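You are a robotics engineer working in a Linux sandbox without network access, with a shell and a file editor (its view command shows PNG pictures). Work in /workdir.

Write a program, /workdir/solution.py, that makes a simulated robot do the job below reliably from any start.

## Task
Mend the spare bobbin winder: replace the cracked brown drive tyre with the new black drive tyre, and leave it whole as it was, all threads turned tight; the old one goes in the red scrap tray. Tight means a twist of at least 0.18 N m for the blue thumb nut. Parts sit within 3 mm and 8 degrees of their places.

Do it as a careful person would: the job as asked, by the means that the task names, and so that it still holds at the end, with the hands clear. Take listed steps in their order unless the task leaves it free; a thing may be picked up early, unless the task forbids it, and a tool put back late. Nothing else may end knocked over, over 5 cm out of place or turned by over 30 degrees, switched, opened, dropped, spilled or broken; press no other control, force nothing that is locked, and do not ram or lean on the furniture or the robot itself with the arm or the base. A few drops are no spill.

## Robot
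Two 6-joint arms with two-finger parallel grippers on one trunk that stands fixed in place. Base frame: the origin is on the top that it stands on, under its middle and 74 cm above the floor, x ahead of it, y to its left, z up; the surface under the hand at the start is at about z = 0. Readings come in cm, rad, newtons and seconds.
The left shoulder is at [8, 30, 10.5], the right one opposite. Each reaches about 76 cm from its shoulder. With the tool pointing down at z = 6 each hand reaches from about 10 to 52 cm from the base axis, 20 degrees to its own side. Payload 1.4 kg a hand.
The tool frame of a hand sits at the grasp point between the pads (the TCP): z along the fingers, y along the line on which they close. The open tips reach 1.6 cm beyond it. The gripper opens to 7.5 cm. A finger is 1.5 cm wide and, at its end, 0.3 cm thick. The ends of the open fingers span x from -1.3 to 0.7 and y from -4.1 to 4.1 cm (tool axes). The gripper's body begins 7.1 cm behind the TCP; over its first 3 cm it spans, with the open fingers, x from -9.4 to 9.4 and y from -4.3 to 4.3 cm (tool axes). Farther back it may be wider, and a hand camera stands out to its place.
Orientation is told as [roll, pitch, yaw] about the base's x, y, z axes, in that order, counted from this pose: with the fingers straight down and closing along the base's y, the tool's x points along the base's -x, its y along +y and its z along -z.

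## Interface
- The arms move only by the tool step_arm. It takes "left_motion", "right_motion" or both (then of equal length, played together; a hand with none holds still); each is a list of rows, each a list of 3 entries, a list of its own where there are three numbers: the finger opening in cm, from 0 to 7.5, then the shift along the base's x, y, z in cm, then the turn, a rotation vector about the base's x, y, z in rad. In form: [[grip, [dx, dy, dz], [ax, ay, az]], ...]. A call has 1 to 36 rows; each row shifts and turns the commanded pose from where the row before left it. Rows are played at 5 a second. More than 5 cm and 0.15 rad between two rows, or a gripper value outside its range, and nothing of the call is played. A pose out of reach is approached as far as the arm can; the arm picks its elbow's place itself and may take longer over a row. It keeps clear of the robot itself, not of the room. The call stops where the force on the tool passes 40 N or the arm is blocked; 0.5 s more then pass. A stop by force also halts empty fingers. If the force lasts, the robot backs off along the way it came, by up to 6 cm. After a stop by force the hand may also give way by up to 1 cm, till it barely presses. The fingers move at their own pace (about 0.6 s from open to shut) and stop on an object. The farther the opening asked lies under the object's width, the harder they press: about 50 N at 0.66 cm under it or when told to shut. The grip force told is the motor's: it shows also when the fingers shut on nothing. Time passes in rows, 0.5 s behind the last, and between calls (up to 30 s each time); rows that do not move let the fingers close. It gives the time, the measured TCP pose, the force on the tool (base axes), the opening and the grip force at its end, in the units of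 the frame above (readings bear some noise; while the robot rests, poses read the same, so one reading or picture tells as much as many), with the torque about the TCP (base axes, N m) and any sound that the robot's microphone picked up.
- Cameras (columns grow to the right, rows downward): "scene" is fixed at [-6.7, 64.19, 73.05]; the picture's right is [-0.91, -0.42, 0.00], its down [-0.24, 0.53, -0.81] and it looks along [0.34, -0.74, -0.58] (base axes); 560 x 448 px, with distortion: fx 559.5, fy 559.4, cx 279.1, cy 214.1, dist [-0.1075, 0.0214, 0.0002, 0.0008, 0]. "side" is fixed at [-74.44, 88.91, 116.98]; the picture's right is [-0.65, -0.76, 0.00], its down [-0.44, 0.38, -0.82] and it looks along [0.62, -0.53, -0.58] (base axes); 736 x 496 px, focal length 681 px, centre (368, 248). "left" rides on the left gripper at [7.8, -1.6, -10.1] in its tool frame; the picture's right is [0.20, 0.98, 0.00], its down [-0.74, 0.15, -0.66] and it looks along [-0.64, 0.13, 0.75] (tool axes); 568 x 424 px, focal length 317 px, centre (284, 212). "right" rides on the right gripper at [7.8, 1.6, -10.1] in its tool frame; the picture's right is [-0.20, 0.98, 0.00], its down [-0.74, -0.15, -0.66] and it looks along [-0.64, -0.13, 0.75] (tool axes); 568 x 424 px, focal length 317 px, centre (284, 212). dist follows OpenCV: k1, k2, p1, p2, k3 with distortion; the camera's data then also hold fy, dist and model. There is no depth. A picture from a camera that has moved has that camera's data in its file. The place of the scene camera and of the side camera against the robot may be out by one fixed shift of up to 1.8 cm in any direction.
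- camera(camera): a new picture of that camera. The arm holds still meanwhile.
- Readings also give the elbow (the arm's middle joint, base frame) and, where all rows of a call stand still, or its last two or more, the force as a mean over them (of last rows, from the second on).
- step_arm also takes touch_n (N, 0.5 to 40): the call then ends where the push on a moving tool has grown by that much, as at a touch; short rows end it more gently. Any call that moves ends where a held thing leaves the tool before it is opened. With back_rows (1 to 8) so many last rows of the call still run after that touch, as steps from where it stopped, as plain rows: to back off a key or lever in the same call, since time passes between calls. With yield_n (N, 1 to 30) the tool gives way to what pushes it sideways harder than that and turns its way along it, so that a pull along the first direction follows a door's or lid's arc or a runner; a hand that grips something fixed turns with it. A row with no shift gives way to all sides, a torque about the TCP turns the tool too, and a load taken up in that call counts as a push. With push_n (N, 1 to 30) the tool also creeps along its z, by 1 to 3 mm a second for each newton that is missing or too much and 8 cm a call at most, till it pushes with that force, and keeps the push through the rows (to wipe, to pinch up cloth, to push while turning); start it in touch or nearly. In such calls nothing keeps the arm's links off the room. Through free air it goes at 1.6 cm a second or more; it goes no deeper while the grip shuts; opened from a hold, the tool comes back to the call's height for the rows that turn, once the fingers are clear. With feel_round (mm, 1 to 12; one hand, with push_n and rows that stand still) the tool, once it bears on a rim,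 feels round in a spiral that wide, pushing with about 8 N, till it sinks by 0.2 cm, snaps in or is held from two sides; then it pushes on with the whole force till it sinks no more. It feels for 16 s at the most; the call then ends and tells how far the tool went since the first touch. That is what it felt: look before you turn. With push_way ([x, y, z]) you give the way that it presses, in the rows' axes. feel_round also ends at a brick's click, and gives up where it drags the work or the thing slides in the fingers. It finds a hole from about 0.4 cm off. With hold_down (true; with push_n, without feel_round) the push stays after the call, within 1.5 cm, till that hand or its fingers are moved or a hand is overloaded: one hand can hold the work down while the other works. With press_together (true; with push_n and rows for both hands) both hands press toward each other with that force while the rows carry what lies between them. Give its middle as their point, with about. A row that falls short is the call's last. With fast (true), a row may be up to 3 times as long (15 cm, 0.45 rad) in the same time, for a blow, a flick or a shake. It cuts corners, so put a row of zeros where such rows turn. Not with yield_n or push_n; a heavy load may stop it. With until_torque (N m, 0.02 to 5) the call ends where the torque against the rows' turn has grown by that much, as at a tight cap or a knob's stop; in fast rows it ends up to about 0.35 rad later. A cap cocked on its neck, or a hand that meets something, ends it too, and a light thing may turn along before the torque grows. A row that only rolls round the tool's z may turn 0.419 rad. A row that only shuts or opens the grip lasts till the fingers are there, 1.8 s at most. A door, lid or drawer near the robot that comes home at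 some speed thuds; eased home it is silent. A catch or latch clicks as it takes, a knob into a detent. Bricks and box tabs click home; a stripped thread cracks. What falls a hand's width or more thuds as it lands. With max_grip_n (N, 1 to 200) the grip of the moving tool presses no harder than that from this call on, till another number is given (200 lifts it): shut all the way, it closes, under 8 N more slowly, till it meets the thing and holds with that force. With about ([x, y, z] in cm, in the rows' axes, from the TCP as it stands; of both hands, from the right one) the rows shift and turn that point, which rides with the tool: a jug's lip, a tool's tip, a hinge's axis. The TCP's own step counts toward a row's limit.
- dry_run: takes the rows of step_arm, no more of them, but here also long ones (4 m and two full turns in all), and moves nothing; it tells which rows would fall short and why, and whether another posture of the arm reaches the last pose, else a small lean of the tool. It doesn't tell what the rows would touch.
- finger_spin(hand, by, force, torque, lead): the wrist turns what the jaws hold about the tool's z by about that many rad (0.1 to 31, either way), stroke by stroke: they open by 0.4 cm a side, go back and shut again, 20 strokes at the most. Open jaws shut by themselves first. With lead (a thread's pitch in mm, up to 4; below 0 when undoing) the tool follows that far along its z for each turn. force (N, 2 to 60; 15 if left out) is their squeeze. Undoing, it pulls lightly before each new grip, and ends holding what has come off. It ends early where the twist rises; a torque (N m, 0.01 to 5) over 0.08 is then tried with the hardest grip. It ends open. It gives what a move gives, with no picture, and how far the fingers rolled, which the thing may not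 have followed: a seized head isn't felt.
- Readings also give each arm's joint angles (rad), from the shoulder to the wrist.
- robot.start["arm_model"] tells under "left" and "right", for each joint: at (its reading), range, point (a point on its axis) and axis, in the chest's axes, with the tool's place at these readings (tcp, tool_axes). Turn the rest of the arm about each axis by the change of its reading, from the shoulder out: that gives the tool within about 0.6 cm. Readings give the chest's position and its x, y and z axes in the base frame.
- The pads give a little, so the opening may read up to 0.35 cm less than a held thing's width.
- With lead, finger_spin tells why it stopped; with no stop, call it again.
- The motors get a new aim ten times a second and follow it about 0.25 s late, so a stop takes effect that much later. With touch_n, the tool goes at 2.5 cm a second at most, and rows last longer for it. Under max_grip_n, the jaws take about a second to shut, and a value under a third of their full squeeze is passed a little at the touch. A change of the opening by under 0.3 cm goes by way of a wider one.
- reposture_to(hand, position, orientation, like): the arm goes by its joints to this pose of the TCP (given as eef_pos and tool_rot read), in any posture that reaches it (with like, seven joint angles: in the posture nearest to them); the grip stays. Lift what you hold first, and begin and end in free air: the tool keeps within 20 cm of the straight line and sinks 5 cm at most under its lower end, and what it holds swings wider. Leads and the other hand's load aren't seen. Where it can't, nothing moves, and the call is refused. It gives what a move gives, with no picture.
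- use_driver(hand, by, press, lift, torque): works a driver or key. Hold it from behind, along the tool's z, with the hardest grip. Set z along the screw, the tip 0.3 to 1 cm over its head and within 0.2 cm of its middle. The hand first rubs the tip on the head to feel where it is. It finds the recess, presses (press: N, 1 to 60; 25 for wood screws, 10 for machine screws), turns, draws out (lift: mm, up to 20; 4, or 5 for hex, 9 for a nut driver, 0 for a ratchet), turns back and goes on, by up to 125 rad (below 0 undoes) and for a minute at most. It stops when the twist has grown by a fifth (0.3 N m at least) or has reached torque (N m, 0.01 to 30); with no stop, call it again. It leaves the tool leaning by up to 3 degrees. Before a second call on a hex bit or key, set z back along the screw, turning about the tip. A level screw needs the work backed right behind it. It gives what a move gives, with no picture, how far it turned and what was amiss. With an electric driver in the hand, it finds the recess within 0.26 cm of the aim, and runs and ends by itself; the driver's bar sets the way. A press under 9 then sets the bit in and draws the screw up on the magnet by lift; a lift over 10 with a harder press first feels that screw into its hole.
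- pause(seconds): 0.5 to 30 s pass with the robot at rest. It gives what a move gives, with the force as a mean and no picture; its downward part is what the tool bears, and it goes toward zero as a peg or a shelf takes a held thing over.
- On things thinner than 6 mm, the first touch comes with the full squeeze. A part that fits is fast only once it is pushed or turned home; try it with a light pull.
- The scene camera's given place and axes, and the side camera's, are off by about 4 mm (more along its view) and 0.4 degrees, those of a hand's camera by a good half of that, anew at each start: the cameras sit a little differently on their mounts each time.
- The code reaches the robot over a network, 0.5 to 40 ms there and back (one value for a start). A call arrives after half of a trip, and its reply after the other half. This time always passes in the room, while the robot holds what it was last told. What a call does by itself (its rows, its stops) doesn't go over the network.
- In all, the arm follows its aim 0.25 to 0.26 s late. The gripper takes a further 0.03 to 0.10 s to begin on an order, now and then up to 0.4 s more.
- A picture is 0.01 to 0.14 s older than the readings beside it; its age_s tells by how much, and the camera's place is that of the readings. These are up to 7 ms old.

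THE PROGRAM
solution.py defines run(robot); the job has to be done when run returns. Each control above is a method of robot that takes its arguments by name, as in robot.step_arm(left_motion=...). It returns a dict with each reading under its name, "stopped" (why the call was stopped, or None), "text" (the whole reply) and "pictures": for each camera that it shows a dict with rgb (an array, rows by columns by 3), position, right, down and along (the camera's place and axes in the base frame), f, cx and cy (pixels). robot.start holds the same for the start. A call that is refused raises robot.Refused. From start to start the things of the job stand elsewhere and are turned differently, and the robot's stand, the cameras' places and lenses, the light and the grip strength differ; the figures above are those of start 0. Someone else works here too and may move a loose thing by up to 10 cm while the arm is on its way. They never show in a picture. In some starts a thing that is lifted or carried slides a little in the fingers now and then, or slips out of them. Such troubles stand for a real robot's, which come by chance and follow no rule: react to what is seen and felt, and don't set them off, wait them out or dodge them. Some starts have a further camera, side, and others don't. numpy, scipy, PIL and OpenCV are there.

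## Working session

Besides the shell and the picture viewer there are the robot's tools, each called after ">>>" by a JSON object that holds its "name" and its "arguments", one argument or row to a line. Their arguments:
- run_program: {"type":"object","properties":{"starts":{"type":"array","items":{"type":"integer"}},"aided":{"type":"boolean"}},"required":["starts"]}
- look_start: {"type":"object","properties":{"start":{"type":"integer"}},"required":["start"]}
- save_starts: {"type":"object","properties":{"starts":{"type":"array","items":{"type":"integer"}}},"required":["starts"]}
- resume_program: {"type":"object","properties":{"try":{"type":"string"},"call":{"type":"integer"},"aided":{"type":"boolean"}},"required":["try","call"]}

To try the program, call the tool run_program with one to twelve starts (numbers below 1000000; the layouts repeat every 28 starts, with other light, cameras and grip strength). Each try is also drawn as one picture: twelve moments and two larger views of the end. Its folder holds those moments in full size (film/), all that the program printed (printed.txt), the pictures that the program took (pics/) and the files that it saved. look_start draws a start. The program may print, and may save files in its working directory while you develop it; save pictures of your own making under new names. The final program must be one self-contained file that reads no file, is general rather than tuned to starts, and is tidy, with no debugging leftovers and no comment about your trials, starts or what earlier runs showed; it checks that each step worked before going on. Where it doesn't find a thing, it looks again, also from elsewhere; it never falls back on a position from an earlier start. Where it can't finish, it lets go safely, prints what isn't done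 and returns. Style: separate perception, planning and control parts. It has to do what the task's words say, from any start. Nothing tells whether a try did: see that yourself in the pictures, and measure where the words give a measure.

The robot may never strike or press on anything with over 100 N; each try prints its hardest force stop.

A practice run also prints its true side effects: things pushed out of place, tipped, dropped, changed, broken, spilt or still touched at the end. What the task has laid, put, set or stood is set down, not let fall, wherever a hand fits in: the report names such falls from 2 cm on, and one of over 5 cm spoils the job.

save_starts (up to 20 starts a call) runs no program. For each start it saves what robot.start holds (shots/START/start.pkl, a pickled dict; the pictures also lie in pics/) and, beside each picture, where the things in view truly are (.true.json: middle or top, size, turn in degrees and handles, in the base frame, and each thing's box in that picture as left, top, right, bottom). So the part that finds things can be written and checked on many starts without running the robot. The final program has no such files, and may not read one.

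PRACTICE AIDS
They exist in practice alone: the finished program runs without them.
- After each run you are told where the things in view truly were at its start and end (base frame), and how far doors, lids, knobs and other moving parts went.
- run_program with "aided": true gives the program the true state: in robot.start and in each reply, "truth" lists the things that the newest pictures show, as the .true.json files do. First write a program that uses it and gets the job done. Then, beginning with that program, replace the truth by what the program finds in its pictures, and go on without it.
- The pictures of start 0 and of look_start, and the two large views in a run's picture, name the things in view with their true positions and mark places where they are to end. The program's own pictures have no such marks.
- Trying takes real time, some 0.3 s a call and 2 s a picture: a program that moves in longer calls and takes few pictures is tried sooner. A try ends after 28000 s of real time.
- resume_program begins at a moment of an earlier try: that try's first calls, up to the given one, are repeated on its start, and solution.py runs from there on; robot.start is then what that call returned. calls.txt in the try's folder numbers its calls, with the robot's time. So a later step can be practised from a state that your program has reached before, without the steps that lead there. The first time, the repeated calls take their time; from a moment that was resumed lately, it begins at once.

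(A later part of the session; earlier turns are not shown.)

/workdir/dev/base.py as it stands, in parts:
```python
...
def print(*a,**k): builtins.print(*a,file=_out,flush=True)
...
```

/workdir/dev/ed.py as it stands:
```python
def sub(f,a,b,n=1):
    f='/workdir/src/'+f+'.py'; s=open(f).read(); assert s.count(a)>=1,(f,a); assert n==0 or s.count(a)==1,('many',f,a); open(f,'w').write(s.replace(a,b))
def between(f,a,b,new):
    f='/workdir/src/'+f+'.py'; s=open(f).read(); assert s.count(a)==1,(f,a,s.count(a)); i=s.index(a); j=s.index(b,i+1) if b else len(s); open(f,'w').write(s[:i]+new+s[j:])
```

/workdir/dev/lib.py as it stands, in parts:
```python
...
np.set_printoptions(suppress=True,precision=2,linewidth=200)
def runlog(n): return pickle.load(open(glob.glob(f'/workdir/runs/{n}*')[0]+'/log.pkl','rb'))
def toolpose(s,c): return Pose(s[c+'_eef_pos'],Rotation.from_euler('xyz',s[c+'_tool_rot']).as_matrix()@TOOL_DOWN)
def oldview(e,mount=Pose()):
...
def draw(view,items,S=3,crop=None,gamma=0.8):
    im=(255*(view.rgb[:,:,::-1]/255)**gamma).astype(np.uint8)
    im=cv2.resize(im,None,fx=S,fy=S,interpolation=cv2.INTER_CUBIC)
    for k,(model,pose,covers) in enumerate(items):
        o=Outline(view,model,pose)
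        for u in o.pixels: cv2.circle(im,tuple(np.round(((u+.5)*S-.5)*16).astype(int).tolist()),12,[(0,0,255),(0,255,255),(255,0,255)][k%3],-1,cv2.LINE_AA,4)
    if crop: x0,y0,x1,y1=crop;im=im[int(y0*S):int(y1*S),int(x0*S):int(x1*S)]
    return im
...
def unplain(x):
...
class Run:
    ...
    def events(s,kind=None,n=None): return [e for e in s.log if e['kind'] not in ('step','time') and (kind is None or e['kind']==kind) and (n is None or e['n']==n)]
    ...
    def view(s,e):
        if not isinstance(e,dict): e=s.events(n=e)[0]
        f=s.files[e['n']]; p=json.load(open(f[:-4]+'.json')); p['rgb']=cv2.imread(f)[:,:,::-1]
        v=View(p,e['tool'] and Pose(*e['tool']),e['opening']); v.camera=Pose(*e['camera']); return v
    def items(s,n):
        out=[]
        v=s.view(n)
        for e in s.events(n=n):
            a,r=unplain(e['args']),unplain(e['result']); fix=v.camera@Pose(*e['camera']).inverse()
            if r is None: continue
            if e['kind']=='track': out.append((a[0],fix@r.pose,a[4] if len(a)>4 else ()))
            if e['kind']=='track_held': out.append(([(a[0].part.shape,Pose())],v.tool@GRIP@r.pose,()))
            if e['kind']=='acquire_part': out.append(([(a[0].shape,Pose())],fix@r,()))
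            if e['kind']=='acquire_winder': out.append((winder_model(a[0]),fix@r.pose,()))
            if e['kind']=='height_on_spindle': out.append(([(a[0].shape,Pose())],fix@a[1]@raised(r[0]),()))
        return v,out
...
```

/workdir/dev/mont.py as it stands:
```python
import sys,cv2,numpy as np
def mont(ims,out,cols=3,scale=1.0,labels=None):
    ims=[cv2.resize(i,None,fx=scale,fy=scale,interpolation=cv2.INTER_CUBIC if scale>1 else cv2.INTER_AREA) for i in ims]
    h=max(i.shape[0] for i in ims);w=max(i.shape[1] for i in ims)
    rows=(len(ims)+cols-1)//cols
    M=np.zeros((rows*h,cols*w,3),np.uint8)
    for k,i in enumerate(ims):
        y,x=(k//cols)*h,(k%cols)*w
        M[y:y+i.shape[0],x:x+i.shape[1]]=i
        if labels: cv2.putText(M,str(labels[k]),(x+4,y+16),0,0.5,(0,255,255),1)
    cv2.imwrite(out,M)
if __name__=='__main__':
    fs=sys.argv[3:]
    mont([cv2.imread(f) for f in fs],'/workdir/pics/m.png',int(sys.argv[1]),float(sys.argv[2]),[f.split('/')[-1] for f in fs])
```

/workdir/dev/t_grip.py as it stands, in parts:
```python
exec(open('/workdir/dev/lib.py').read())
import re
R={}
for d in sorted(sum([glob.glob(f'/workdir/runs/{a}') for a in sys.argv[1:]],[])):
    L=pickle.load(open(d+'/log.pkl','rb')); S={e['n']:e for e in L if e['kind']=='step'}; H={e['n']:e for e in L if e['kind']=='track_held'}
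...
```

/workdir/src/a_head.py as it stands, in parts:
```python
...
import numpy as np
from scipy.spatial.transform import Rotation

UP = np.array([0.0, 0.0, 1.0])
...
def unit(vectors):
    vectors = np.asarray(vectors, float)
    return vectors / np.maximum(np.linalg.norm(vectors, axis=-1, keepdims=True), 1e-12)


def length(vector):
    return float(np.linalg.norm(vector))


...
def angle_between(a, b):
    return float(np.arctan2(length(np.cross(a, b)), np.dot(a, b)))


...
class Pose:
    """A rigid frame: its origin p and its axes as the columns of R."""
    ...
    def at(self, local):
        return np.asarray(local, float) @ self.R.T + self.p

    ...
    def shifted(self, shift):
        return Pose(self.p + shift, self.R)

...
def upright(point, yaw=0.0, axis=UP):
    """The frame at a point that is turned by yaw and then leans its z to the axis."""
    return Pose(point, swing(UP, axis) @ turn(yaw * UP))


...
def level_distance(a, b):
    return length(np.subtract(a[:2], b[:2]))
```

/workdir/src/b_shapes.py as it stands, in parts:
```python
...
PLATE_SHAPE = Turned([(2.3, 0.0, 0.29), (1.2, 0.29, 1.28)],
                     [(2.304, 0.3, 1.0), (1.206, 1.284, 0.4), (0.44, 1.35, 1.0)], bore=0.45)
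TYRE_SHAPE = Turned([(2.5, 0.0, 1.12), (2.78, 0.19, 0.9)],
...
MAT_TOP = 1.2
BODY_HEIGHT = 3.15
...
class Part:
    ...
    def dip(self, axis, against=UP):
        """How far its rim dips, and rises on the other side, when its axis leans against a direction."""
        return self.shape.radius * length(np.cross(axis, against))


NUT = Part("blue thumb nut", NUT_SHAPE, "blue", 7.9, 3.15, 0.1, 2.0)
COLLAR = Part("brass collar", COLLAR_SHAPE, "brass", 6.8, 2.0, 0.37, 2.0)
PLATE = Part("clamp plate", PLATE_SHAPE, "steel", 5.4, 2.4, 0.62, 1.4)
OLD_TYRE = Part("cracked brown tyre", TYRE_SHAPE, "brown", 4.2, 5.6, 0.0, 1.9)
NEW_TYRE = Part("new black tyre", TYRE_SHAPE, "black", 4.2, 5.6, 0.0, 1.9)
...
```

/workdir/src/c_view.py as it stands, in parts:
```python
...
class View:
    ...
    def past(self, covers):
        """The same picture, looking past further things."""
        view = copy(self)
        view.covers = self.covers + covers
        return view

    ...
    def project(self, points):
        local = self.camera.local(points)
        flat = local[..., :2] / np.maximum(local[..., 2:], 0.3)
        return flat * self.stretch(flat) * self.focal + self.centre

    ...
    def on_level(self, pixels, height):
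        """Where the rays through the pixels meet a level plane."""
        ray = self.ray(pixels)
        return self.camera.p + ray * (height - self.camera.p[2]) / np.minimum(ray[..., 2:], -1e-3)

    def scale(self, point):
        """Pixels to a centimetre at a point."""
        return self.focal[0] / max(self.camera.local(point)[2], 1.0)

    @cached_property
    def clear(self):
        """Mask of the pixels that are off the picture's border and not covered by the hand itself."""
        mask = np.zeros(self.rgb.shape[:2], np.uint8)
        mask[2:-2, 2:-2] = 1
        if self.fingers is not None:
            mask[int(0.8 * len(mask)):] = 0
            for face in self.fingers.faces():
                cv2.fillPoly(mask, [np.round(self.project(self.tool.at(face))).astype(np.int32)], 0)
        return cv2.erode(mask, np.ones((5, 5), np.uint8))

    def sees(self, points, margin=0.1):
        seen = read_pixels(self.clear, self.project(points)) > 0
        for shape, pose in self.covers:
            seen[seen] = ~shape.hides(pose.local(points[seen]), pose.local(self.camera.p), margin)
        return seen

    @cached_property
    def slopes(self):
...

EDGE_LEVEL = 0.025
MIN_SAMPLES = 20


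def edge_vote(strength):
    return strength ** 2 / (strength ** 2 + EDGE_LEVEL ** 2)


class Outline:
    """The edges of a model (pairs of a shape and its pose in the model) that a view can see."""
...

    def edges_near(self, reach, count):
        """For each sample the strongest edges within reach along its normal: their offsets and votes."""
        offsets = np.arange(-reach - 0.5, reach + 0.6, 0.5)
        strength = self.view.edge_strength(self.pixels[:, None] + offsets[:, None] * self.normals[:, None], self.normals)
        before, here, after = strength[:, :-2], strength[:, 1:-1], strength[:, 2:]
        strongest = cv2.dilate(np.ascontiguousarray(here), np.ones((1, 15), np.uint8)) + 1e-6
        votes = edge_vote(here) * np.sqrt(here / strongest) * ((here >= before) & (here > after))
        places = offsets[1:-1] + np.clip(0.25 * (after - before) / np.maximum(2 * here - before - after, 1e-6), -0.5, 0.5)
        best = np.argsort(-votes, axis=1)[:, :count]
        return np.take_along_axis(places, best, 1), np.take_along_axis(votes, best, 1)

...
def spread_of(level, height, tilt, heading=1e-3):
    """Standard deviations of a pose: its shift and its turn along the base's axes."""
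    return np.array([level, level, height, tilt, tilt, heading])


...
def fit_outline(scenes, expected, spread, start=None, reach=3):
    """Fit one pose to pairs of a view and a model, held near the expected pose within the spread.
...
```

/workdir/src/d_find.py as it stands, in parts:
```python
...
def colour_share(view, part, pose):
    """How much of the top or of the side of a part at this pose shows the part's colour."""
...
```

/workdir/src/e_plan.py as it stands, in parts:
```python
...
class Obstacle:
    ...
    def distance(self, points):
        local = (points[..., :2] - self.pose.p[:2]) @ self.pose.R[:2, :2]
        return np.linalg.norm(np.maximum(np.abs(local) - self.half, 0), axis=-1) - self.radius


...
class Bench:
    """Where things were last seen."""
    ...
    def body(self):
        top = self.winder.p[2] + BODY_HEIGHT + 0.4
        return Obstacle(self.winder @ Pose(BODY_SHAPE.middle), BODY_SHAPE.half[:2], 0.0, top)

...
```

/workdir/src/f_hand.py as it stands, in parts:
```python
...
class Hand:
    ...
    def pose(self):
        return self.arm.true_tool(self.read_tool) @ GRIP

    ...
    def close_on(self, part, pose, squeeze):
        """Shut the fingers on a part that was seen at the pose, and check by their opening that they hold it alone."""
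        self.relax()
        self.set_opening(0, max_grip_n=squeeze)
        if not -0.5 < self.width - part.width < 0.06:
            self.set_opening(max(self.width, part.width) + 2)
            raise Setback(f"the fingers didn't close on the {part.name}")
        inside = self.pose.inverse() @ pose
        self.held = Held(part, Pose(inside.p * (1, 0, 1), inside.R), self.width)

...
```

View /workdir/pics/m.png

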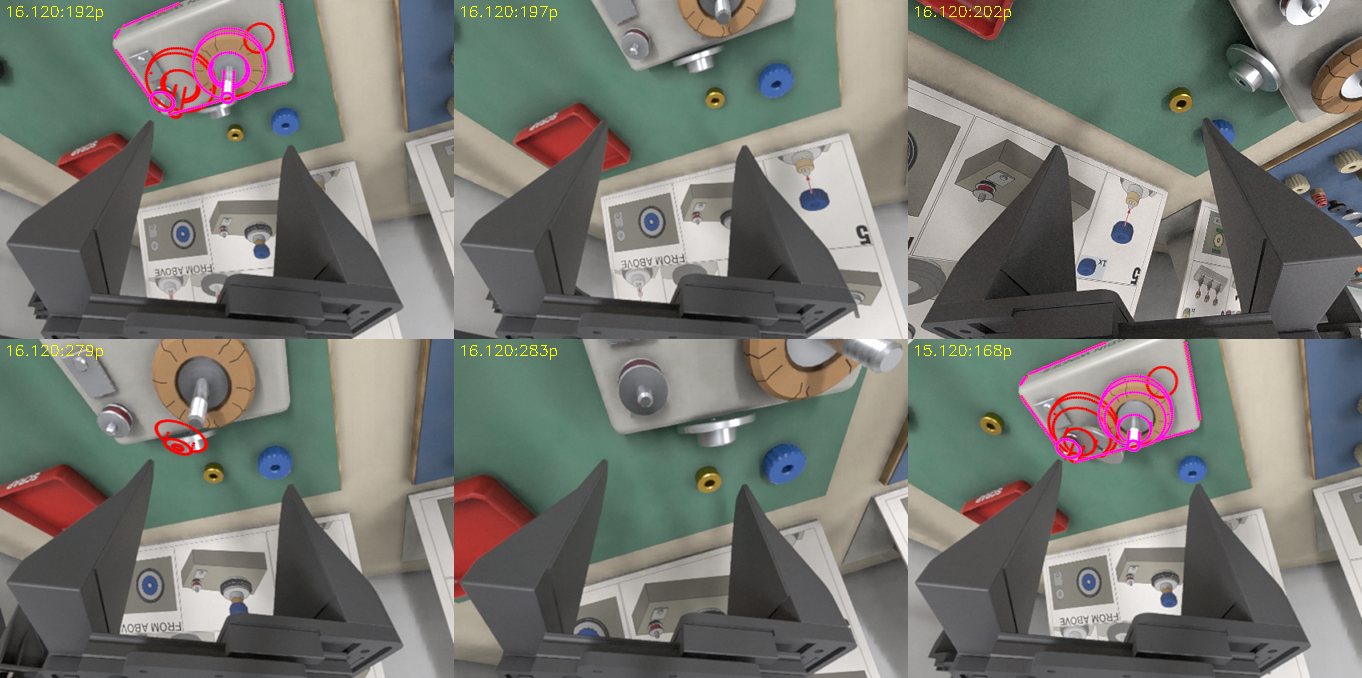

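```bash
cd /workdir && cat > dev/t_slide.py <<'E'
exec(open('/workdir/dev/lib.py').read())
N={}
for d in sorted(sum([glob.glob(f'/workdir/runs/{a}') for a in sys.argv[1:]],[])):
    try: L=pickle.load(open(d+'/log.pkl','rb'))
    except Exception: continue
    prev=None;t0=0;k=0
    for e in L:
        if e['kind']=='step':
            if e['opts'].get('max_grip_n'): prev=None; t0=e['reply']['clock']; p0=e['reply'][e['side']+'_eef_pos']
            if 'left the tool' in (e['reply']['stopped'] or ''): print(d[14:],e['n'],'SLIP after',round(e['reply']['clock']-t0,1),'s moved',np.subtract(e['reply'][e['side']+'_eef_pos'],p0),'clock',e['reply']['clock'])
        if e['kind']=='track_held':
            f=unplain(e['result']); part=unplain(e['args'])[0].part
            if f.quality<.6: continue
            if prev is not None and (length(f.pose.p-prev.p)>.12 or angle_between(f.pose.axis,prev.axis)>.1): print(d[14:],e['n'],part.colour,f.pose.p-prev.p,round(angle_between(f.pose.axis,prev.axis),2))
            prev=f.pose
E
python dev/t_slide.py '00[7-9]*' '01[0-6]*' | head -70; ls runs | wc -l
```

```text
007_start15 392 brass [-0.15 -0.    0.01] 0.03
007_start15 418 brass [-0.48  0.02  0.15] 0.23
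008_start14 147 SLIP after 0.0 s moved [0. 0. 0.] clock 258.3
010_start48 215 black [-0.04  0.01 -0.73] 0.02
011_start28 113 blue [ 0.03  0.   -0.59] 0.06
011_start46 170 SLIP after 8.3 s moved [0.02 0.07 3.97] clock 289.4
011_start46 481 blue [-0.17  0.02  0.  ] 0.02
012_start85 159 SLIP after 4.7 s moved [ 0.06 -0.04  3.91] clock 272.5
012_start93 330 blue [ 0.05 -0.   -0.44] 0.04
012_start99 297 brass [-0.18  0.02 -0.11] 0.01
013_start132 174 brass [-0.11 -0.   -0.5 ] 0.03
013_start132 196 SLIP after 4.3 s moved [ 0.1  -0.07  3.15] clock 292.8
016_start120 188 SLIP after 11.2 s moved [ 5.62 -7.68  0.69] clock 301.0
016_start126 382 brass [-0.48 -0.04  0.37] 0.06
016_start141 445 blue [0.12 0.   0.04] 0.02
016_start155 338 brass [-0.12 -0.    0.05] 0.02
016_start162 430 blue [-0.07 -0.01 -0.15] 0.01
79
```

```bash
cd /workdir && rm -rf dev/src_016 && cp -r src dev/src_016 && python dev/t_grip.py '016*' | grep -A3 "True" | grep -v "^--"; python - <<'E'
exec(open('/workdir/dev/lib.py').read())
KEY={'nut':NUT,'co':COLLAR,'pl':PLATE,'old':OLD_TYRE,'new':NEW_TYRE}
for d in sorted(glob.glob('/workdir/runs/013*')+glob.glob('/workdir/runs/01[56]*120')):
    L=pickle.load(open(d+'/log.pkl','rb')); seen={}
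    for e in L:
        if e['kind']=='spot_part' and e['n']>40:
            k=[k for k,p in KEY.items() if p is unplain(e['args'])[0]][0]; t=e['truth'][k]
            if t[0][2]<9: seen.setdefault((k,tuple(np.round(t[0]).tolist()),round(t[2]/10)*10),set()).add(e['n'])
    print(d[14:],{k:len(v) for k,v in seen.items()})
E
nproc
```

```text
('brown', True) 7
    width [7.43 7.43 7.44 7.49 7.5  7.51 7.51]
    creep [-0.05 -0.05 -0.04 -0.02  0.04  0.05  0.05]
    tip [-0.08 -0.07 -0.06 -0.01  0.11  0.19  0.22]
('collar', True) 8
    width [3.94 3.94 3.95 3.98 4.01 4.02 4.02]
    creep [-0.03 -0.03 -0.02  0.    0.03  0.04  0.04]
    tip [0.26 0.27 0.28 0.32 0.47 0.6  0.66]
('nut', True) 211
    width [5.15 5.21 5.44 5.47 5.51 5.51 5.51]
    creep [-0.15 -0.04 -0.01  0.02  0.08  0.16  0.31]
('plate', False) 7
('plate', True) 8
    width [3.77 3.77 3.78 3.8  3.8  3.81 3.81]
    creep [-0.07 -0.07 -0.06 -0.02  0.02  0.03  0.04]
    tip [0.45 0.45 0.45 0.53 0.64 0.65 0.66]
013_start112 {('nut', (26.0, -18.0, 2.0), 0): 3, ('pl', (32.0, -11.0, 6.0), 20): 2}
013_start114 {('old', (32.0, -14.0, 2.0), 0): 1, ('new', (19.0, -16.0, 2.0), 0): 2, ('pl', (30.0, 11.0, 2.0), 0): 4, ('co', (24.0, 5.0, 2.0), 0): 1, ('nut', (26.0, 10.0, 2.0), 0): 1, ('nut', (27.0, 9.0, 2.0), 0): 4}
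013_start115 {('old', (34.0, 1.0, 2.0), 0): 1, ('old', (34.0, -2.0, 2.0), 0): 3, ('old', (38.0, -17.0, 2.0), 0): 1, ('new', (27.0, -11.0, 2.0), 0): 1, ('pl', (41.0, 4.0, 2.0), 0): 1, ('co', (37.0, 9.0, 2.0), 0): 1, ('nut', (31.0, 9.0, 2.0), 0): 1}
013_start116 {('old', (36.0, -11.0, 2.0), 0): 1, ('new', (22.0, -16.0, 2.0), 0): 1, ('new', (22.0, -14.0, 2.0), 0): 3, ('pl', (42.0, 10.0, 2.0), 0): 1, ('co', (23.0, -8.0, 2.0), 0): 1, ('co', (20.0, -5.0, 2.0), 180): 4, ('nut', (36.0, 10.0, 2.0), 0): 1, ('nut', (35.0, 12.0, 2.0), 0): 3}
013_start117 {('old', (34.0, -15.0, 2.0), 0): 1, ('new', (14.0, 13.0, 2.0), 0): 1, ('pl', (38.0, 5.0, 2.0), 0): 1, ('co', (19.0, 4.0, 2.0), 0): 1, ('nut', (40.0, 12.0, 2.0), 0): 1, ('nut', (40.0, 13.0, 3.0), 90): 17}
013_start118 {('nut', (32.0, -12.0, 3.0), 90): 27}
013_start119 {('pl', (37.0, 1.0, 4.0), 70): 3}
013_start120 {('new', (14.0, -12.0, 2.0), 0): 14}
013_start125 {('nut', (36.0, 5.0, 3.0), 90): 8}
013_start126 {('old', (22.0, -7.0, 2.0), 0): 3, ('old', (22.0, -10.0, 2.0), 0): 1, ('old', (22.0, -11.0, 2.0), 0): 2, ('old', (37.0, -15.0, 2.0), 0): 1, ('new', (12.0, 6.0, 2.0), 20): 1, ('new', (22.0, -10.0, 2.0), 0): 1, ('pl', (35.0, 3.0, 2.0), 0): 1, ('co', (39.0, 8.0, 2.0), 0): 1, ('co', (30.0, 6.0, 2.0), 0): 15}
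013_start130 {('nut', (30.0, 9.0, 2.0), 0): 4, ('co', (32.0, 7.0, 2.0), 0): 3, ('old', (38.0, -4.0, 4.0), 10): 3, ('old', (26.0, 6.0, 2.0), 0): 1, ('old', (37.0, -13.0, 2.0), 0): 1, ('new', (26.0, -14.0, 2.0), 0): 2, ('pl', (46.0, 12.0, 2.0), 0): 1, ('co', (31.0, 11.0, 2.0), 0): 1, ('nut', (27.0, -3.0, 2.0), 0): 1, ('nut', (30.0, -1.0, 2.0), 0): 4}
013_start132 {('co', (36.0, 7.0, 5.0), 0): 3, ('pl', (26.0, 16.0, 2.0), 0): 3, ('old', (26.0, -5.0, 4.0), 0): 6, ('old', (24.0, -10.0, 2.0), 0): 1, ('new', (19.0, 13.0, 2.0), 20): 1, ('pl', (25.0, 16.0, 2.0), 0): 1, ('co', (42.0, 5.0, 2.0), 0): 1, ('nut', (44.0, 15.0, 2.0), 0): 1}
015_start120 {('new', (14.0, -12.0, 2.0), 0): 1, ('pl', (27.0, 7.0, 6.0), 150): 6}
016_start120 {('new', (14.0, -12.0, 2.0), 0): 1, ('pl', (30.0, 7.0, 4.0), 60): 33}
2
```

```bash
cd /workdir && python - <<'E'
exec(open('dev/ed.py').read())
sub('b_shapes','"brass", 6.8, 2.0, 0.37, 2.0)','"brass", 6.8, 2.0, 0.3, 2.0)')
sub('c_view','''    @cached_property
    def colours(self):''','''    @cached_property
    def edge_maps(self):
        """For each of a fan of directions, how clearly an edge runs across it close to each pixel."""
        across, down = self.slopes
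        angles = np.arange(DIRECTIONS) * np.pi / DIRECTIONS
        strengths = np.array([np.linalg.norm(np.cos(angle) * across + np.sin(angle) * down, axis=2) for angle in angles])
        votes = edge_vote(np.maximum(strengths - 2 * np.roll(strengths, DIRECTIONS // 2, 0), 0)).astype(np.float32)
        return np.array([cv2.dilate(each, np.ones((3, 3), np.uint8)) for each in votes])

    @cached_property
    def colours(self):''')
sub('c_view','''EDGE_LEVEL = 0.025
''','''EDGE_LEVEL = 0.025
DIRECTIONS = 16
''')
E
cat > dev/t_fall.py <<'E'
exec(open('/workdir/dev/lib.py').read())
from numpy.lib.stride_tricks import sliding_window_view
KEY={'nut':NUT,'co':COLLAR,'pl':PLATE,'old':OLD_TYRE,'new':NEW_TYRE}
def bench_at(r,n,part):
    b=Bench()
    for e in r.events():
        if e['n']>n: break
        T=e['truth']
        if e['kind'] in('track','acquire_winder') and (e['kind']!='track' or len(e['args'][0])>1):
            res=unplain(e['result'])
            if res.quality>.58 and res.samples>200: b.winder=upright(np.r_[res.pose.p[:2],1.2],res.pose.yaw)
    on=lambda k: level_distance(T[k][0],b.winder.p)<2.5 and T[k][0][2]>5.9
    b.stack={p:p.seat for k,p in KEY.items() if k in T and on(k) and p is not part}
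    b.loose={p:Pose(np.array(T[k][0])-p.middle) for k,p in KEY.items() if k in T and not on(k) and p is not part}
    return b,T
E
cat > /tmp/s.py <<'E'
exec(open('/workdir/dev/t_fall.py').read())
ims=[];lab=[]
for nm,ns in (('16.120',(197,202,279,283)),('15.120',(168,170,173,190)),('13.119',(0,1,2)),('13.112',(0,))):
    r=Run(nm)
    if ns[0]==0: c=sorted({e['n'] for e in r.events('spot_part') if e['args'][0][1]=='PLATE'}); print(c); ns=[c[i] for i in ns]
    for n in ns:
        n=min((e['n'] for e in r.events()),key=lambda k:abs(k-n)); v=r.view(n); b,T=bench_at(r,n,PLATE)
        c=np.clip(v.project(np.array(T['pl'][0])),70,np.array(v.rgb.shape[1::-1])-70).astype(int)
        ims.append(draw(v,[],2.2,(c[0]-70,c[1]-70,c[0]+70,c[1]+70))[:300,:300]); lab.append(f'{nm}:{n}')
mont(ims,'/workdir/pics/m.png',4,1.0,lab)
E
python /tmp/s.py
```

```text
[169, 172, 175]
[197, 199]
```

View /workdir/pics/m.png

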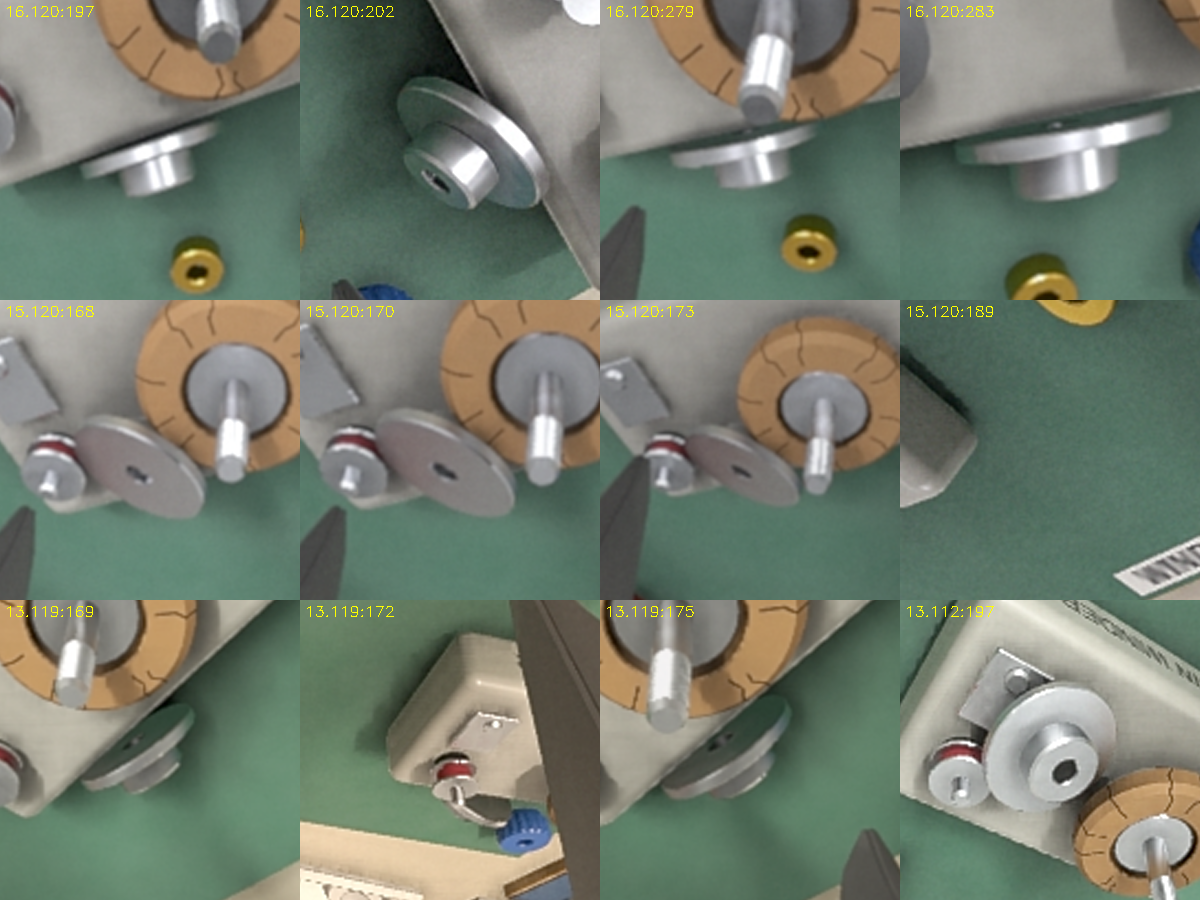

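```bash
cd /workdir && python - <<'E'
exec(open('dev/ed.py').read())
sub('a_head','''from scipy.spatial''','''from numpy.lib.stride_tricks import sliding_window_view
from scipy.spatial''')
sub('b_shapes','''[(2.304, 0.3, 1.0), (1.206, 1.284, 0.4), (0.44, 1.35, 1.0)], bore=0.45)''','''[(2.304, 0.3, 1.0), (1.206, 1.284, 0.4), (0.44, 1.35, 1.0), (2.3, 0.0, 0.6), (0.44, 0.0, 0.6)],
                     bore=0.45)''')
sub('c_view','''        return np.array([cv2.dilate(each, np.ones((3, 3), np.uint8)) for each in votes])
''','''        return np.array([np.pad(cv2.dilate(each * self.clear, np.ones((3, 3), np.uint8)), SWEEP) for each in votes])
''')
sub('c_view','DIRECTIONS = 16\n','DIRECTIONS = 16\nSWEEP = 48  # pixels\n')
sub('c_view','''    def edges_near(self''','''    def sweep(self):
        """The shift (pixels), over a wide field, at which the outline lies best on edges; and its vote."""
        fields = sliding_window_view(self.view.edge_maps, (2 * SWEEP + 1,) * 2, axis=(1, 2))[..., ::2, ::2]
        directions = np.round(np.arctan2(*self.normals[::2, ::-1].T) / np.pi * DIRECTIONS).astype(int) % DIRECTIONS
        columns, rows = np.round(self.pixels[::2].T).astype(int)
        votes = fields[directions, rows, columns].mean(0)
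        return 2 * np.array(np.unravel_index(np.argmax(votes), votes.shape))[::-1] - SWEEP, float(votes.max())

    def edges_near(self''')
E
cat >> dev/t_fall.py <<'E'
def sphere(count):
    k=np.arange(count)+.5; z=1-2*k/count; a=k*np.pi*(3-5**.5); r=np.sqrt(1-z*z); return np.c_[r*np.cos(a),r*np.sin(a),z]
def search(view,part,points,N=160,top=3):
    bare=copy(view); bare.covers=[]; bare.edge_maps; fits=[]
    axes=np.vstack([UP,sphere(N)[:N if part is PLATE else N//2+8]])
    for point in points:
        c=[]
        for axis in axes:
            middle=point+(part.middle[2]*abs(axis[2])+part.dip(axis))*UP
            pose=upright(middle,0,axis)@Pose(-part.middle); o=Outline(bare,part.model,pose)
            if len(o)<35*part.shape.radius: continue
            s,v=o.sweep(); c.append((v,pose.shifted(view.on_level(view.project(middle)+s,middle[2])-middle)))
        c=[x for x in sorted(c,key=lambda x:-x[0])]
        k=0
        for v,g in c:
            if len(Outline(view,part.model,g))<0.6*len(Outline(bare,part.model,g)): continue
            f=fit_outline([(view,part.model)],g,spread_of(1,1,.2,.2),reach=4); f.vote=v; fits.append(f); k+=1
            if k==top: break
    return sorted(fits,key=lambda f:-f.quality*f.samples**.3)
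def ground(b,near,within):
    pts=[]
    for x,y in product(np.arange(-10,11,5.),repeat=2):
        if np.hypot(x,y)>within: continue
        p=np.r_[near[:2]+(x,y),MAT_TOP]; d=b.body.distance(p)
        if d>0: pts.append(p)
        if d<2: pts.append(p+BODY_HEIGHT*UP)
    return pts
E
cat > /tmp/s.py <<'E'
exec(open('/workdir/dev/t_fall.py').read())
ims=[];lab=[]
for nm,k,ns in (('16.120','pl',(197,202,279,283,221)),('15.120','pl',(168,170,173)),('13.119','pl',(169,172,175)),('13.112','pl',(197,))):
    r=Run(nm); part=KEY[k]
    for n in ns:
        v=r.view(n); b,T=bench_at(r,n,part); true=np.array(T[k][0]); t0=time.time(); v=v.past(b.covers+[(p.shape,q) for p,q in b.loose.items()])
        F=search(v,part,ground(b,(true if n!=221 else np.array([14,-12,0]))+(1.5,-2,0),11))
        print(nm,n,T[k],f'{time.time()-t0:.1f}s'); good=[f for f in F if length(v.project(f.pose.at(part.middle))-v.project(true))<20]; bad=[f for f in F if not any(f is g for g in good)]
        for w,f in [('+',f) for f in good[:2]]+[('-',f) for f in bad[:2]]: print('    ',w,f.pose.at(part.middle).round(1),round(np.degrees(angle_between(f.pose.axis,UP))),f'v{f.vote:.2f} q{f.quality:.2f} n{f.samples} c{colour_share(v,part,f.pose):.2f}')
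        c=np.clip(v.project(F[0].pose.p),70,np.array(v.rgb.shape[1::-1])-70).astype(int)
        ims.append(draw(v,[(part.model,F[0].pose,())],2.2,(c[0]-70,c[1]-70,c[0]+70,c[1]+70))[:300,:300]); lab.append(f'{nm}:{n}')
mont(ims,'/workdir/pics/m.png',4,1.0,lab)
E
python /tmp/s.py
```

```text
16.120 197 ([30.5, 6.8, 3.5], -109.0, 63) 5.5s
     + [30.1  6.8  4.7] 63 v0.66 q0.69 n218 c0.60
     + [30.8  7.   3.6] 61 v0.61 q0.65 n185 c0.65
     - [33.2 -7.6  3.7] 132 v0.54 q0.86 n114 c0.00
     - [31.2  7.7  1.2] 63 v0.71 q0.71 n140 c0.00
16.120 202 ([30.5, 6.8, 3.5], -109.0, 63) 4.1s
     + [30.6  6.7  3.6] 64 v0.60 q0.77 n208 c0.50
     + [30.6  6.7  3.6] 64 v0.73 q0.77 n208 c0.48
     - [34.5 21.7  2.8] 30 v0.67 q0.60 n243 c0.80
     - [46.1  5.2  3.4] 138 v0.53 q0.62 n208 c0.68
16.120 279 ([30.5, 6.8, 3.5], -109.0, 63) 4.8s
     + [31.5  5.6  2. ] 54 v0.68 q0.63 n186 c0.72
     + [29.2  8.1  5.6] 55 v0.48 q0.61 n170 c0.42
     - [29.7 -5.7  4.1] 39 v0.77 q0.67 n213 c0.00
     - [28.8 -1.5  7.1] 39 v0.58 q0.74 n127 c0.00
16.120 283 ([30.5, 6.8, 3.5], -109.0, 63) 4.3s
     + [30.7  7.3  3.6] 60 v0.49 q0.56 n202 c0.75
     + [30.9  7.1  3.4] 50 v0.55 q0.52 n208 c0.72
     - [44.9  0.6  1.9] 150 v0.62 q0.59 n203 c0.00
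     - [26.7  6.6  7. ] 120 v0.46 q0.58 n199 c0.00
16.120 221 ([30.5, 6.8, 3.5], -109.0, 63) 3.0s
     - [13.4 -6.1  2.6] 124 v0.64 q0.82 n204 c0.00
     - [13.4 -6.7  2.6] 124 v0.66 q0.82 n202 c0.00
15.120 168 ([26.8, 7.0, 5.5], 123.0, 152) 4.7s
     + [26.9  6.5  5.2] 154 v0.71 q0.68 n155 c0.84
     + [27.   6.5  5.1] 154 v0.53 q0.68 n153 c0.86
     - [27.7 -8.3  3.4] 122 v0.92 q0.66 n164 c0.00
     - [22.5  3.3  4.2] 125 v0.63 q0.64 n182 c0.09
15.120 170 ([26.8, 7.0, 5.5], 123.0, 152) 4.5s
     + [26.8  6.9  5.4] 152 v0.70 q0.71 n170 c0.88
     + [26.8  6.8  5.3] 152 v0.60 q0.70 n168 c0.88
     - [19.9  7.1  3. ] 105 v0.66 q0.82 n150 c0.00
     - [19.9  7.2  3.1] 105 v0.49 q0.81 n152 c0.00
15.120 173 ([26.8, 7.0, 5.5], 123.0, 152) 4.5s
     + [26.8  6.7  5.4] 153 v0.63 q0.67 n167 c0.60
     + [26.9  6.6  5.3] 153 v0.78 q0.66 n165 c0.60
     - [33.6 -7.1  3.6] 136 v0.54 q0.76 n124 c0.00
     - [32.9 -6.8  3.7] 137 v0.65 q0.80 n83 c0.00
13.119 169 ([37.1, 1.4, 3.5], -41.0, 73) 4.3s
     + [37.2 -0.1  1.8] 66 v0.70 q0.76 n157 c0.08
     + [33.5  3.6  7.9] 66 v0.73 q0.72 n186 c0.03
     - [ 40.8 -11.7   3.7] 40 v0.89 q0.72 n175 c0.00
     - [ 41.4 -11.9   3.6] 138 v0.90 q0.66 n188 c0.00
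13.119 172 ([37.1, 1.4, 3.5], -41.0, 73) 5.4s
     + [41.4  4.9  3.2] 139 v0.73 q0.62 n194 c0.68
     + [40.3  2.6  2.7] 155 v0.73 q0.58 n211 c0.48
     - [49.7 20.3  3.2] 162 v0.91 q0.76 n157 c0.31
     - [37.3  3.   6.1] 26 v0.72 q0.67 n211 c0.43
13.119 175 ([37.1, 1.4, 3.5], -41.0, 73) 5.7s
     + [36.6  0.7  2.7] 60 v0.64 q0.79 n95 c0.17
     + [36.6  0.5  2.7] 61 v0.77 q0.73 n87 c0.00
     - [35.2 -7.2  7.5] 36 v0.76 q0.81 n126 c0.00
     - [ 39.7 -11.3   4.2] 37 v0.73 q0.66 n238 c0.00
13.112 197 ([31.9, -10.6, 5.8], -106.0, 19) 7.0s
     + [ 32.3 -10.4   5.4] 19 v0.75 q0.79 n215 c0.97
     + [ 32.3 -10.4   5.4] 19 v0.73 q0.79 n215 c0.97
     - [ 27.4 -10.7   7.4] 70 v0.71 q0.75 n221 c0.00
     - [ 27.5 -10.7   7.2] 70 v0.69 q0.75 n221 c0.00
```

View /workdir/pics/m.png

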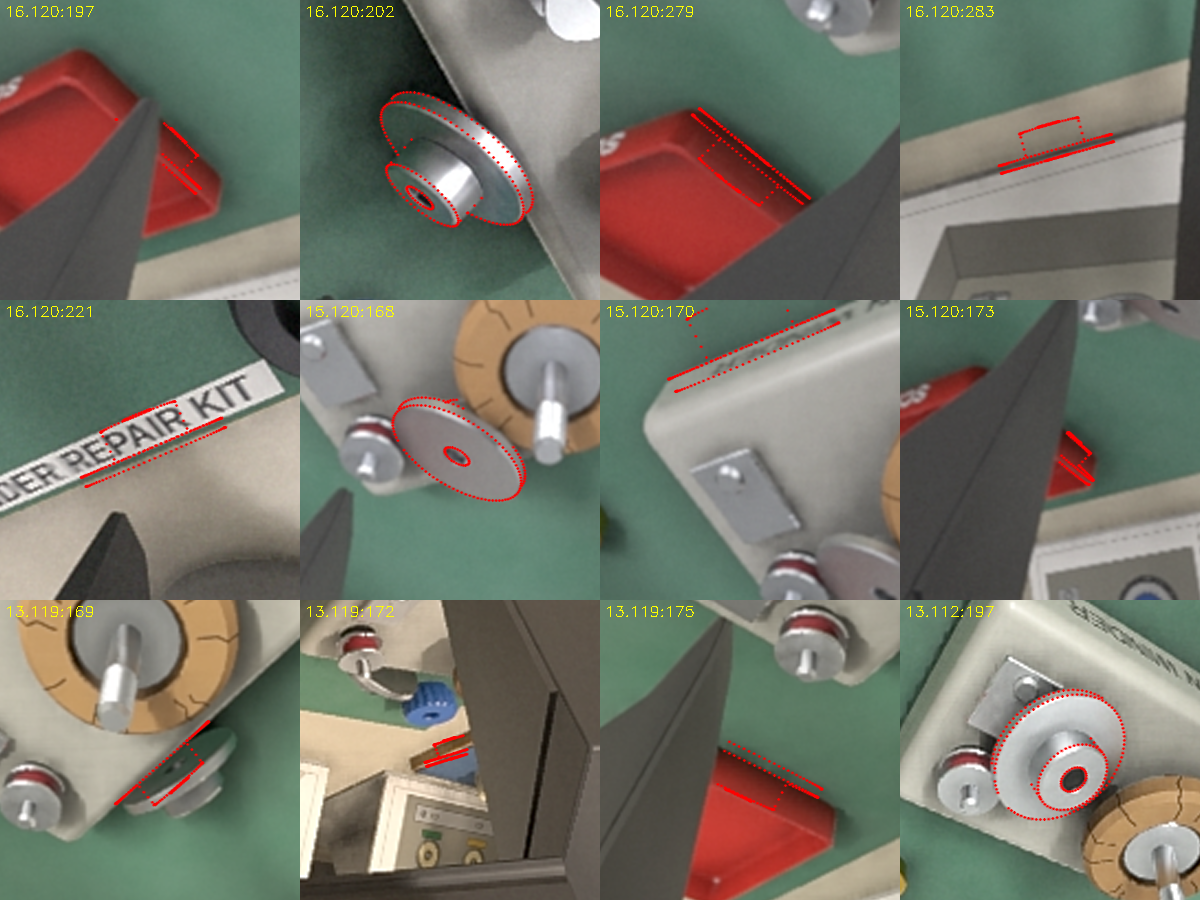

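```bash
cd /workdir && python - <<'E'
s=open('dev/t_fall.py').read()
s=s.replace("        for axis in axes:\n","        for axis in axes[np.abs(axes@unit(view.camera.p-point))>.25]:\n")
s=s.replace("f=fit_outline([(view,part.model)],g,spread_of(1,1,.2,.2),reach=4); f.vote=v; fits.append(f); k+=1","""f=fit_outline([(view,part.model)],g,spread_of(1,.4,.2,.2),reach=4); f.vote=v; k+=1
            if abs(f.pose.axis@unit(view.camera.p-f.pose.p))>.2: fits.append(f)""")
open('dev/t_fall.py','w').write(s)
E
sed -i 's/good\[:2\]/good[:1]/' /tmp/s.py; python /tmp/s.py
```

```text
16.120 197 ([30.5, 6.8, 3.5], -109.0, 63) 4.4s
     + [30.2  6.8  3.3] 141 v0.51 q0.47 n169 c0.33
     - [ 36.2 -10.4   3.4] 91 v0.53 q0.55 n117 c0.00
     - [26.7 10.3  7. ] 107 v0.66 q0.56 n93 c0.00
16.120 202 ([30.5, 6.8, 3.5], -109.0, 63) 4.8s
     + [30.6  6.8  3.6] 64 v0.65 q0.77 n208 c0.48
     - [26.7 10.9  5.8] 162 v0.61 q0.65 n77 c0.00
     - [26.6 10.9  5.8] 164 v0.63 q0.65 n64 c0.00
16.120 279 ([30.5, 6.8, 3.5], -109.0, 63) 5.9s
     + [30.2  6.6  3. ] 146 v0.44 q0.41 n137 c0.26
     - [32.8  6.3  3.3] 81 v0.43 q0.43 n190 c0.33
     - [29.9 -7.4  2.9] 154 v0.61 q0.40 n192 c0.00
16.120 283 ([30.5, 6.8, 3.5], -109.0, 63) 4.7s
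     + [30.2  7.   3.2] 144 v0.41 q0.41 n160 c0.25
     - [26.2 10.7  6. ] 152 v0.50 q0.59 n51 c0.00
     - [35.3 10.1  3.5] 85 v0.58 q0.38 n166 c0.00
16.120 221 ([30.5, 6.8, 3.5], -109.0, 63) 2.9s
     - [ 14.8 -13.5   3.4] 179 v0.79 q0.63 n165 c1.00
     - [ 14.6 -13.4   3.4] 123 v0.67 q0.58 n154 c1.00
15.120 168 ([26.8, 7.0, 5.5], 123.0, 152) 4.6s
     + [26.8  6.6  5.4] 153 v0.71 q0.69 n164 c0.88
     - [25.5 11.5  6.8] 144 v0.58 q0.61 n128 c0.00
     - [ 35.8 -10.    3.5] 112 v0.35 q0.69 n80 c0.00
15.120 170 ([26.8, 7.0, 5.5], 123.0, 152) 5.9s
     + [26.8  6.9  5.4] 152 v0.60 q0.70 n170 c0.88
     - [25.7 11.6  6.3] 143 v0.56 q0.63 n113 c0.00
     - [25.7 11.7  6.4] 146 v0.57 q0.62 n114 c0.00
15.120 173 ([26.8, 7.0, 5.5], 123.0, 152) 6.2s
     + [26.8  6.7  5.4] 153 v0.78 q0.67 n168 c0.62
     - [32.3 -6.2  5.2] 168 v0.70 q0.79 n58 c0.00
     - [34.  -8.1  3.6] 102 v0.50 q0.64 n107 c0.00
13.119 169 ([37.1, 1.4, 3.5], -41.0, 73) 4.5s
     + [37.1  1.   3.4] 74 v0.61 q0.69 n197 c0.52
     - [31.4  4.8  6.7] 124 v0.59 q0.51 n134 c0.00
     - [ 35.2 -11.8   6.6] 112 v0.51 q0.72 n42 c0.00
13.119 172 ([37.1, 1.4, 3.5], -41.0, 73) 3.0s
     + [41.4  6.5  2.8] 150 v0.90 q0.57 n189 c0.68
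     - [40.3  5.1  3.7] 73 v0.55 q0.60 n189 c0.76
     - [43.6 10.4  2.5] 19 v0.71 q0.61 n177 c0.58
13.119 175 ([37.1, 1.4, 3.5], -41.0, 73) 3.6s
     + [36.7  0.7  3.5] 75 v0.60 q0.74 n157 c0.57
     - [34.1  1.7  6.8] 74 v0.50 q0.55 n167 c0.45
     - [ 41.2 -11.9   3.1] 155 v0.62 q0.44 n198 c0.00
13.112 197 ([31.9, -10.6, 5.8], -106.0, 19) 4.4s
     + [ 32.2 -10.4   5.4] 19 v0.78 q0.79 n216 c0.97
     - [33.3 -6.5  6.7] 23 v0.80 q0.61 n166 c0.06
     - [33.7 -6.4  7. ] 87 v0.66 q0.58 n108 c0.11
```

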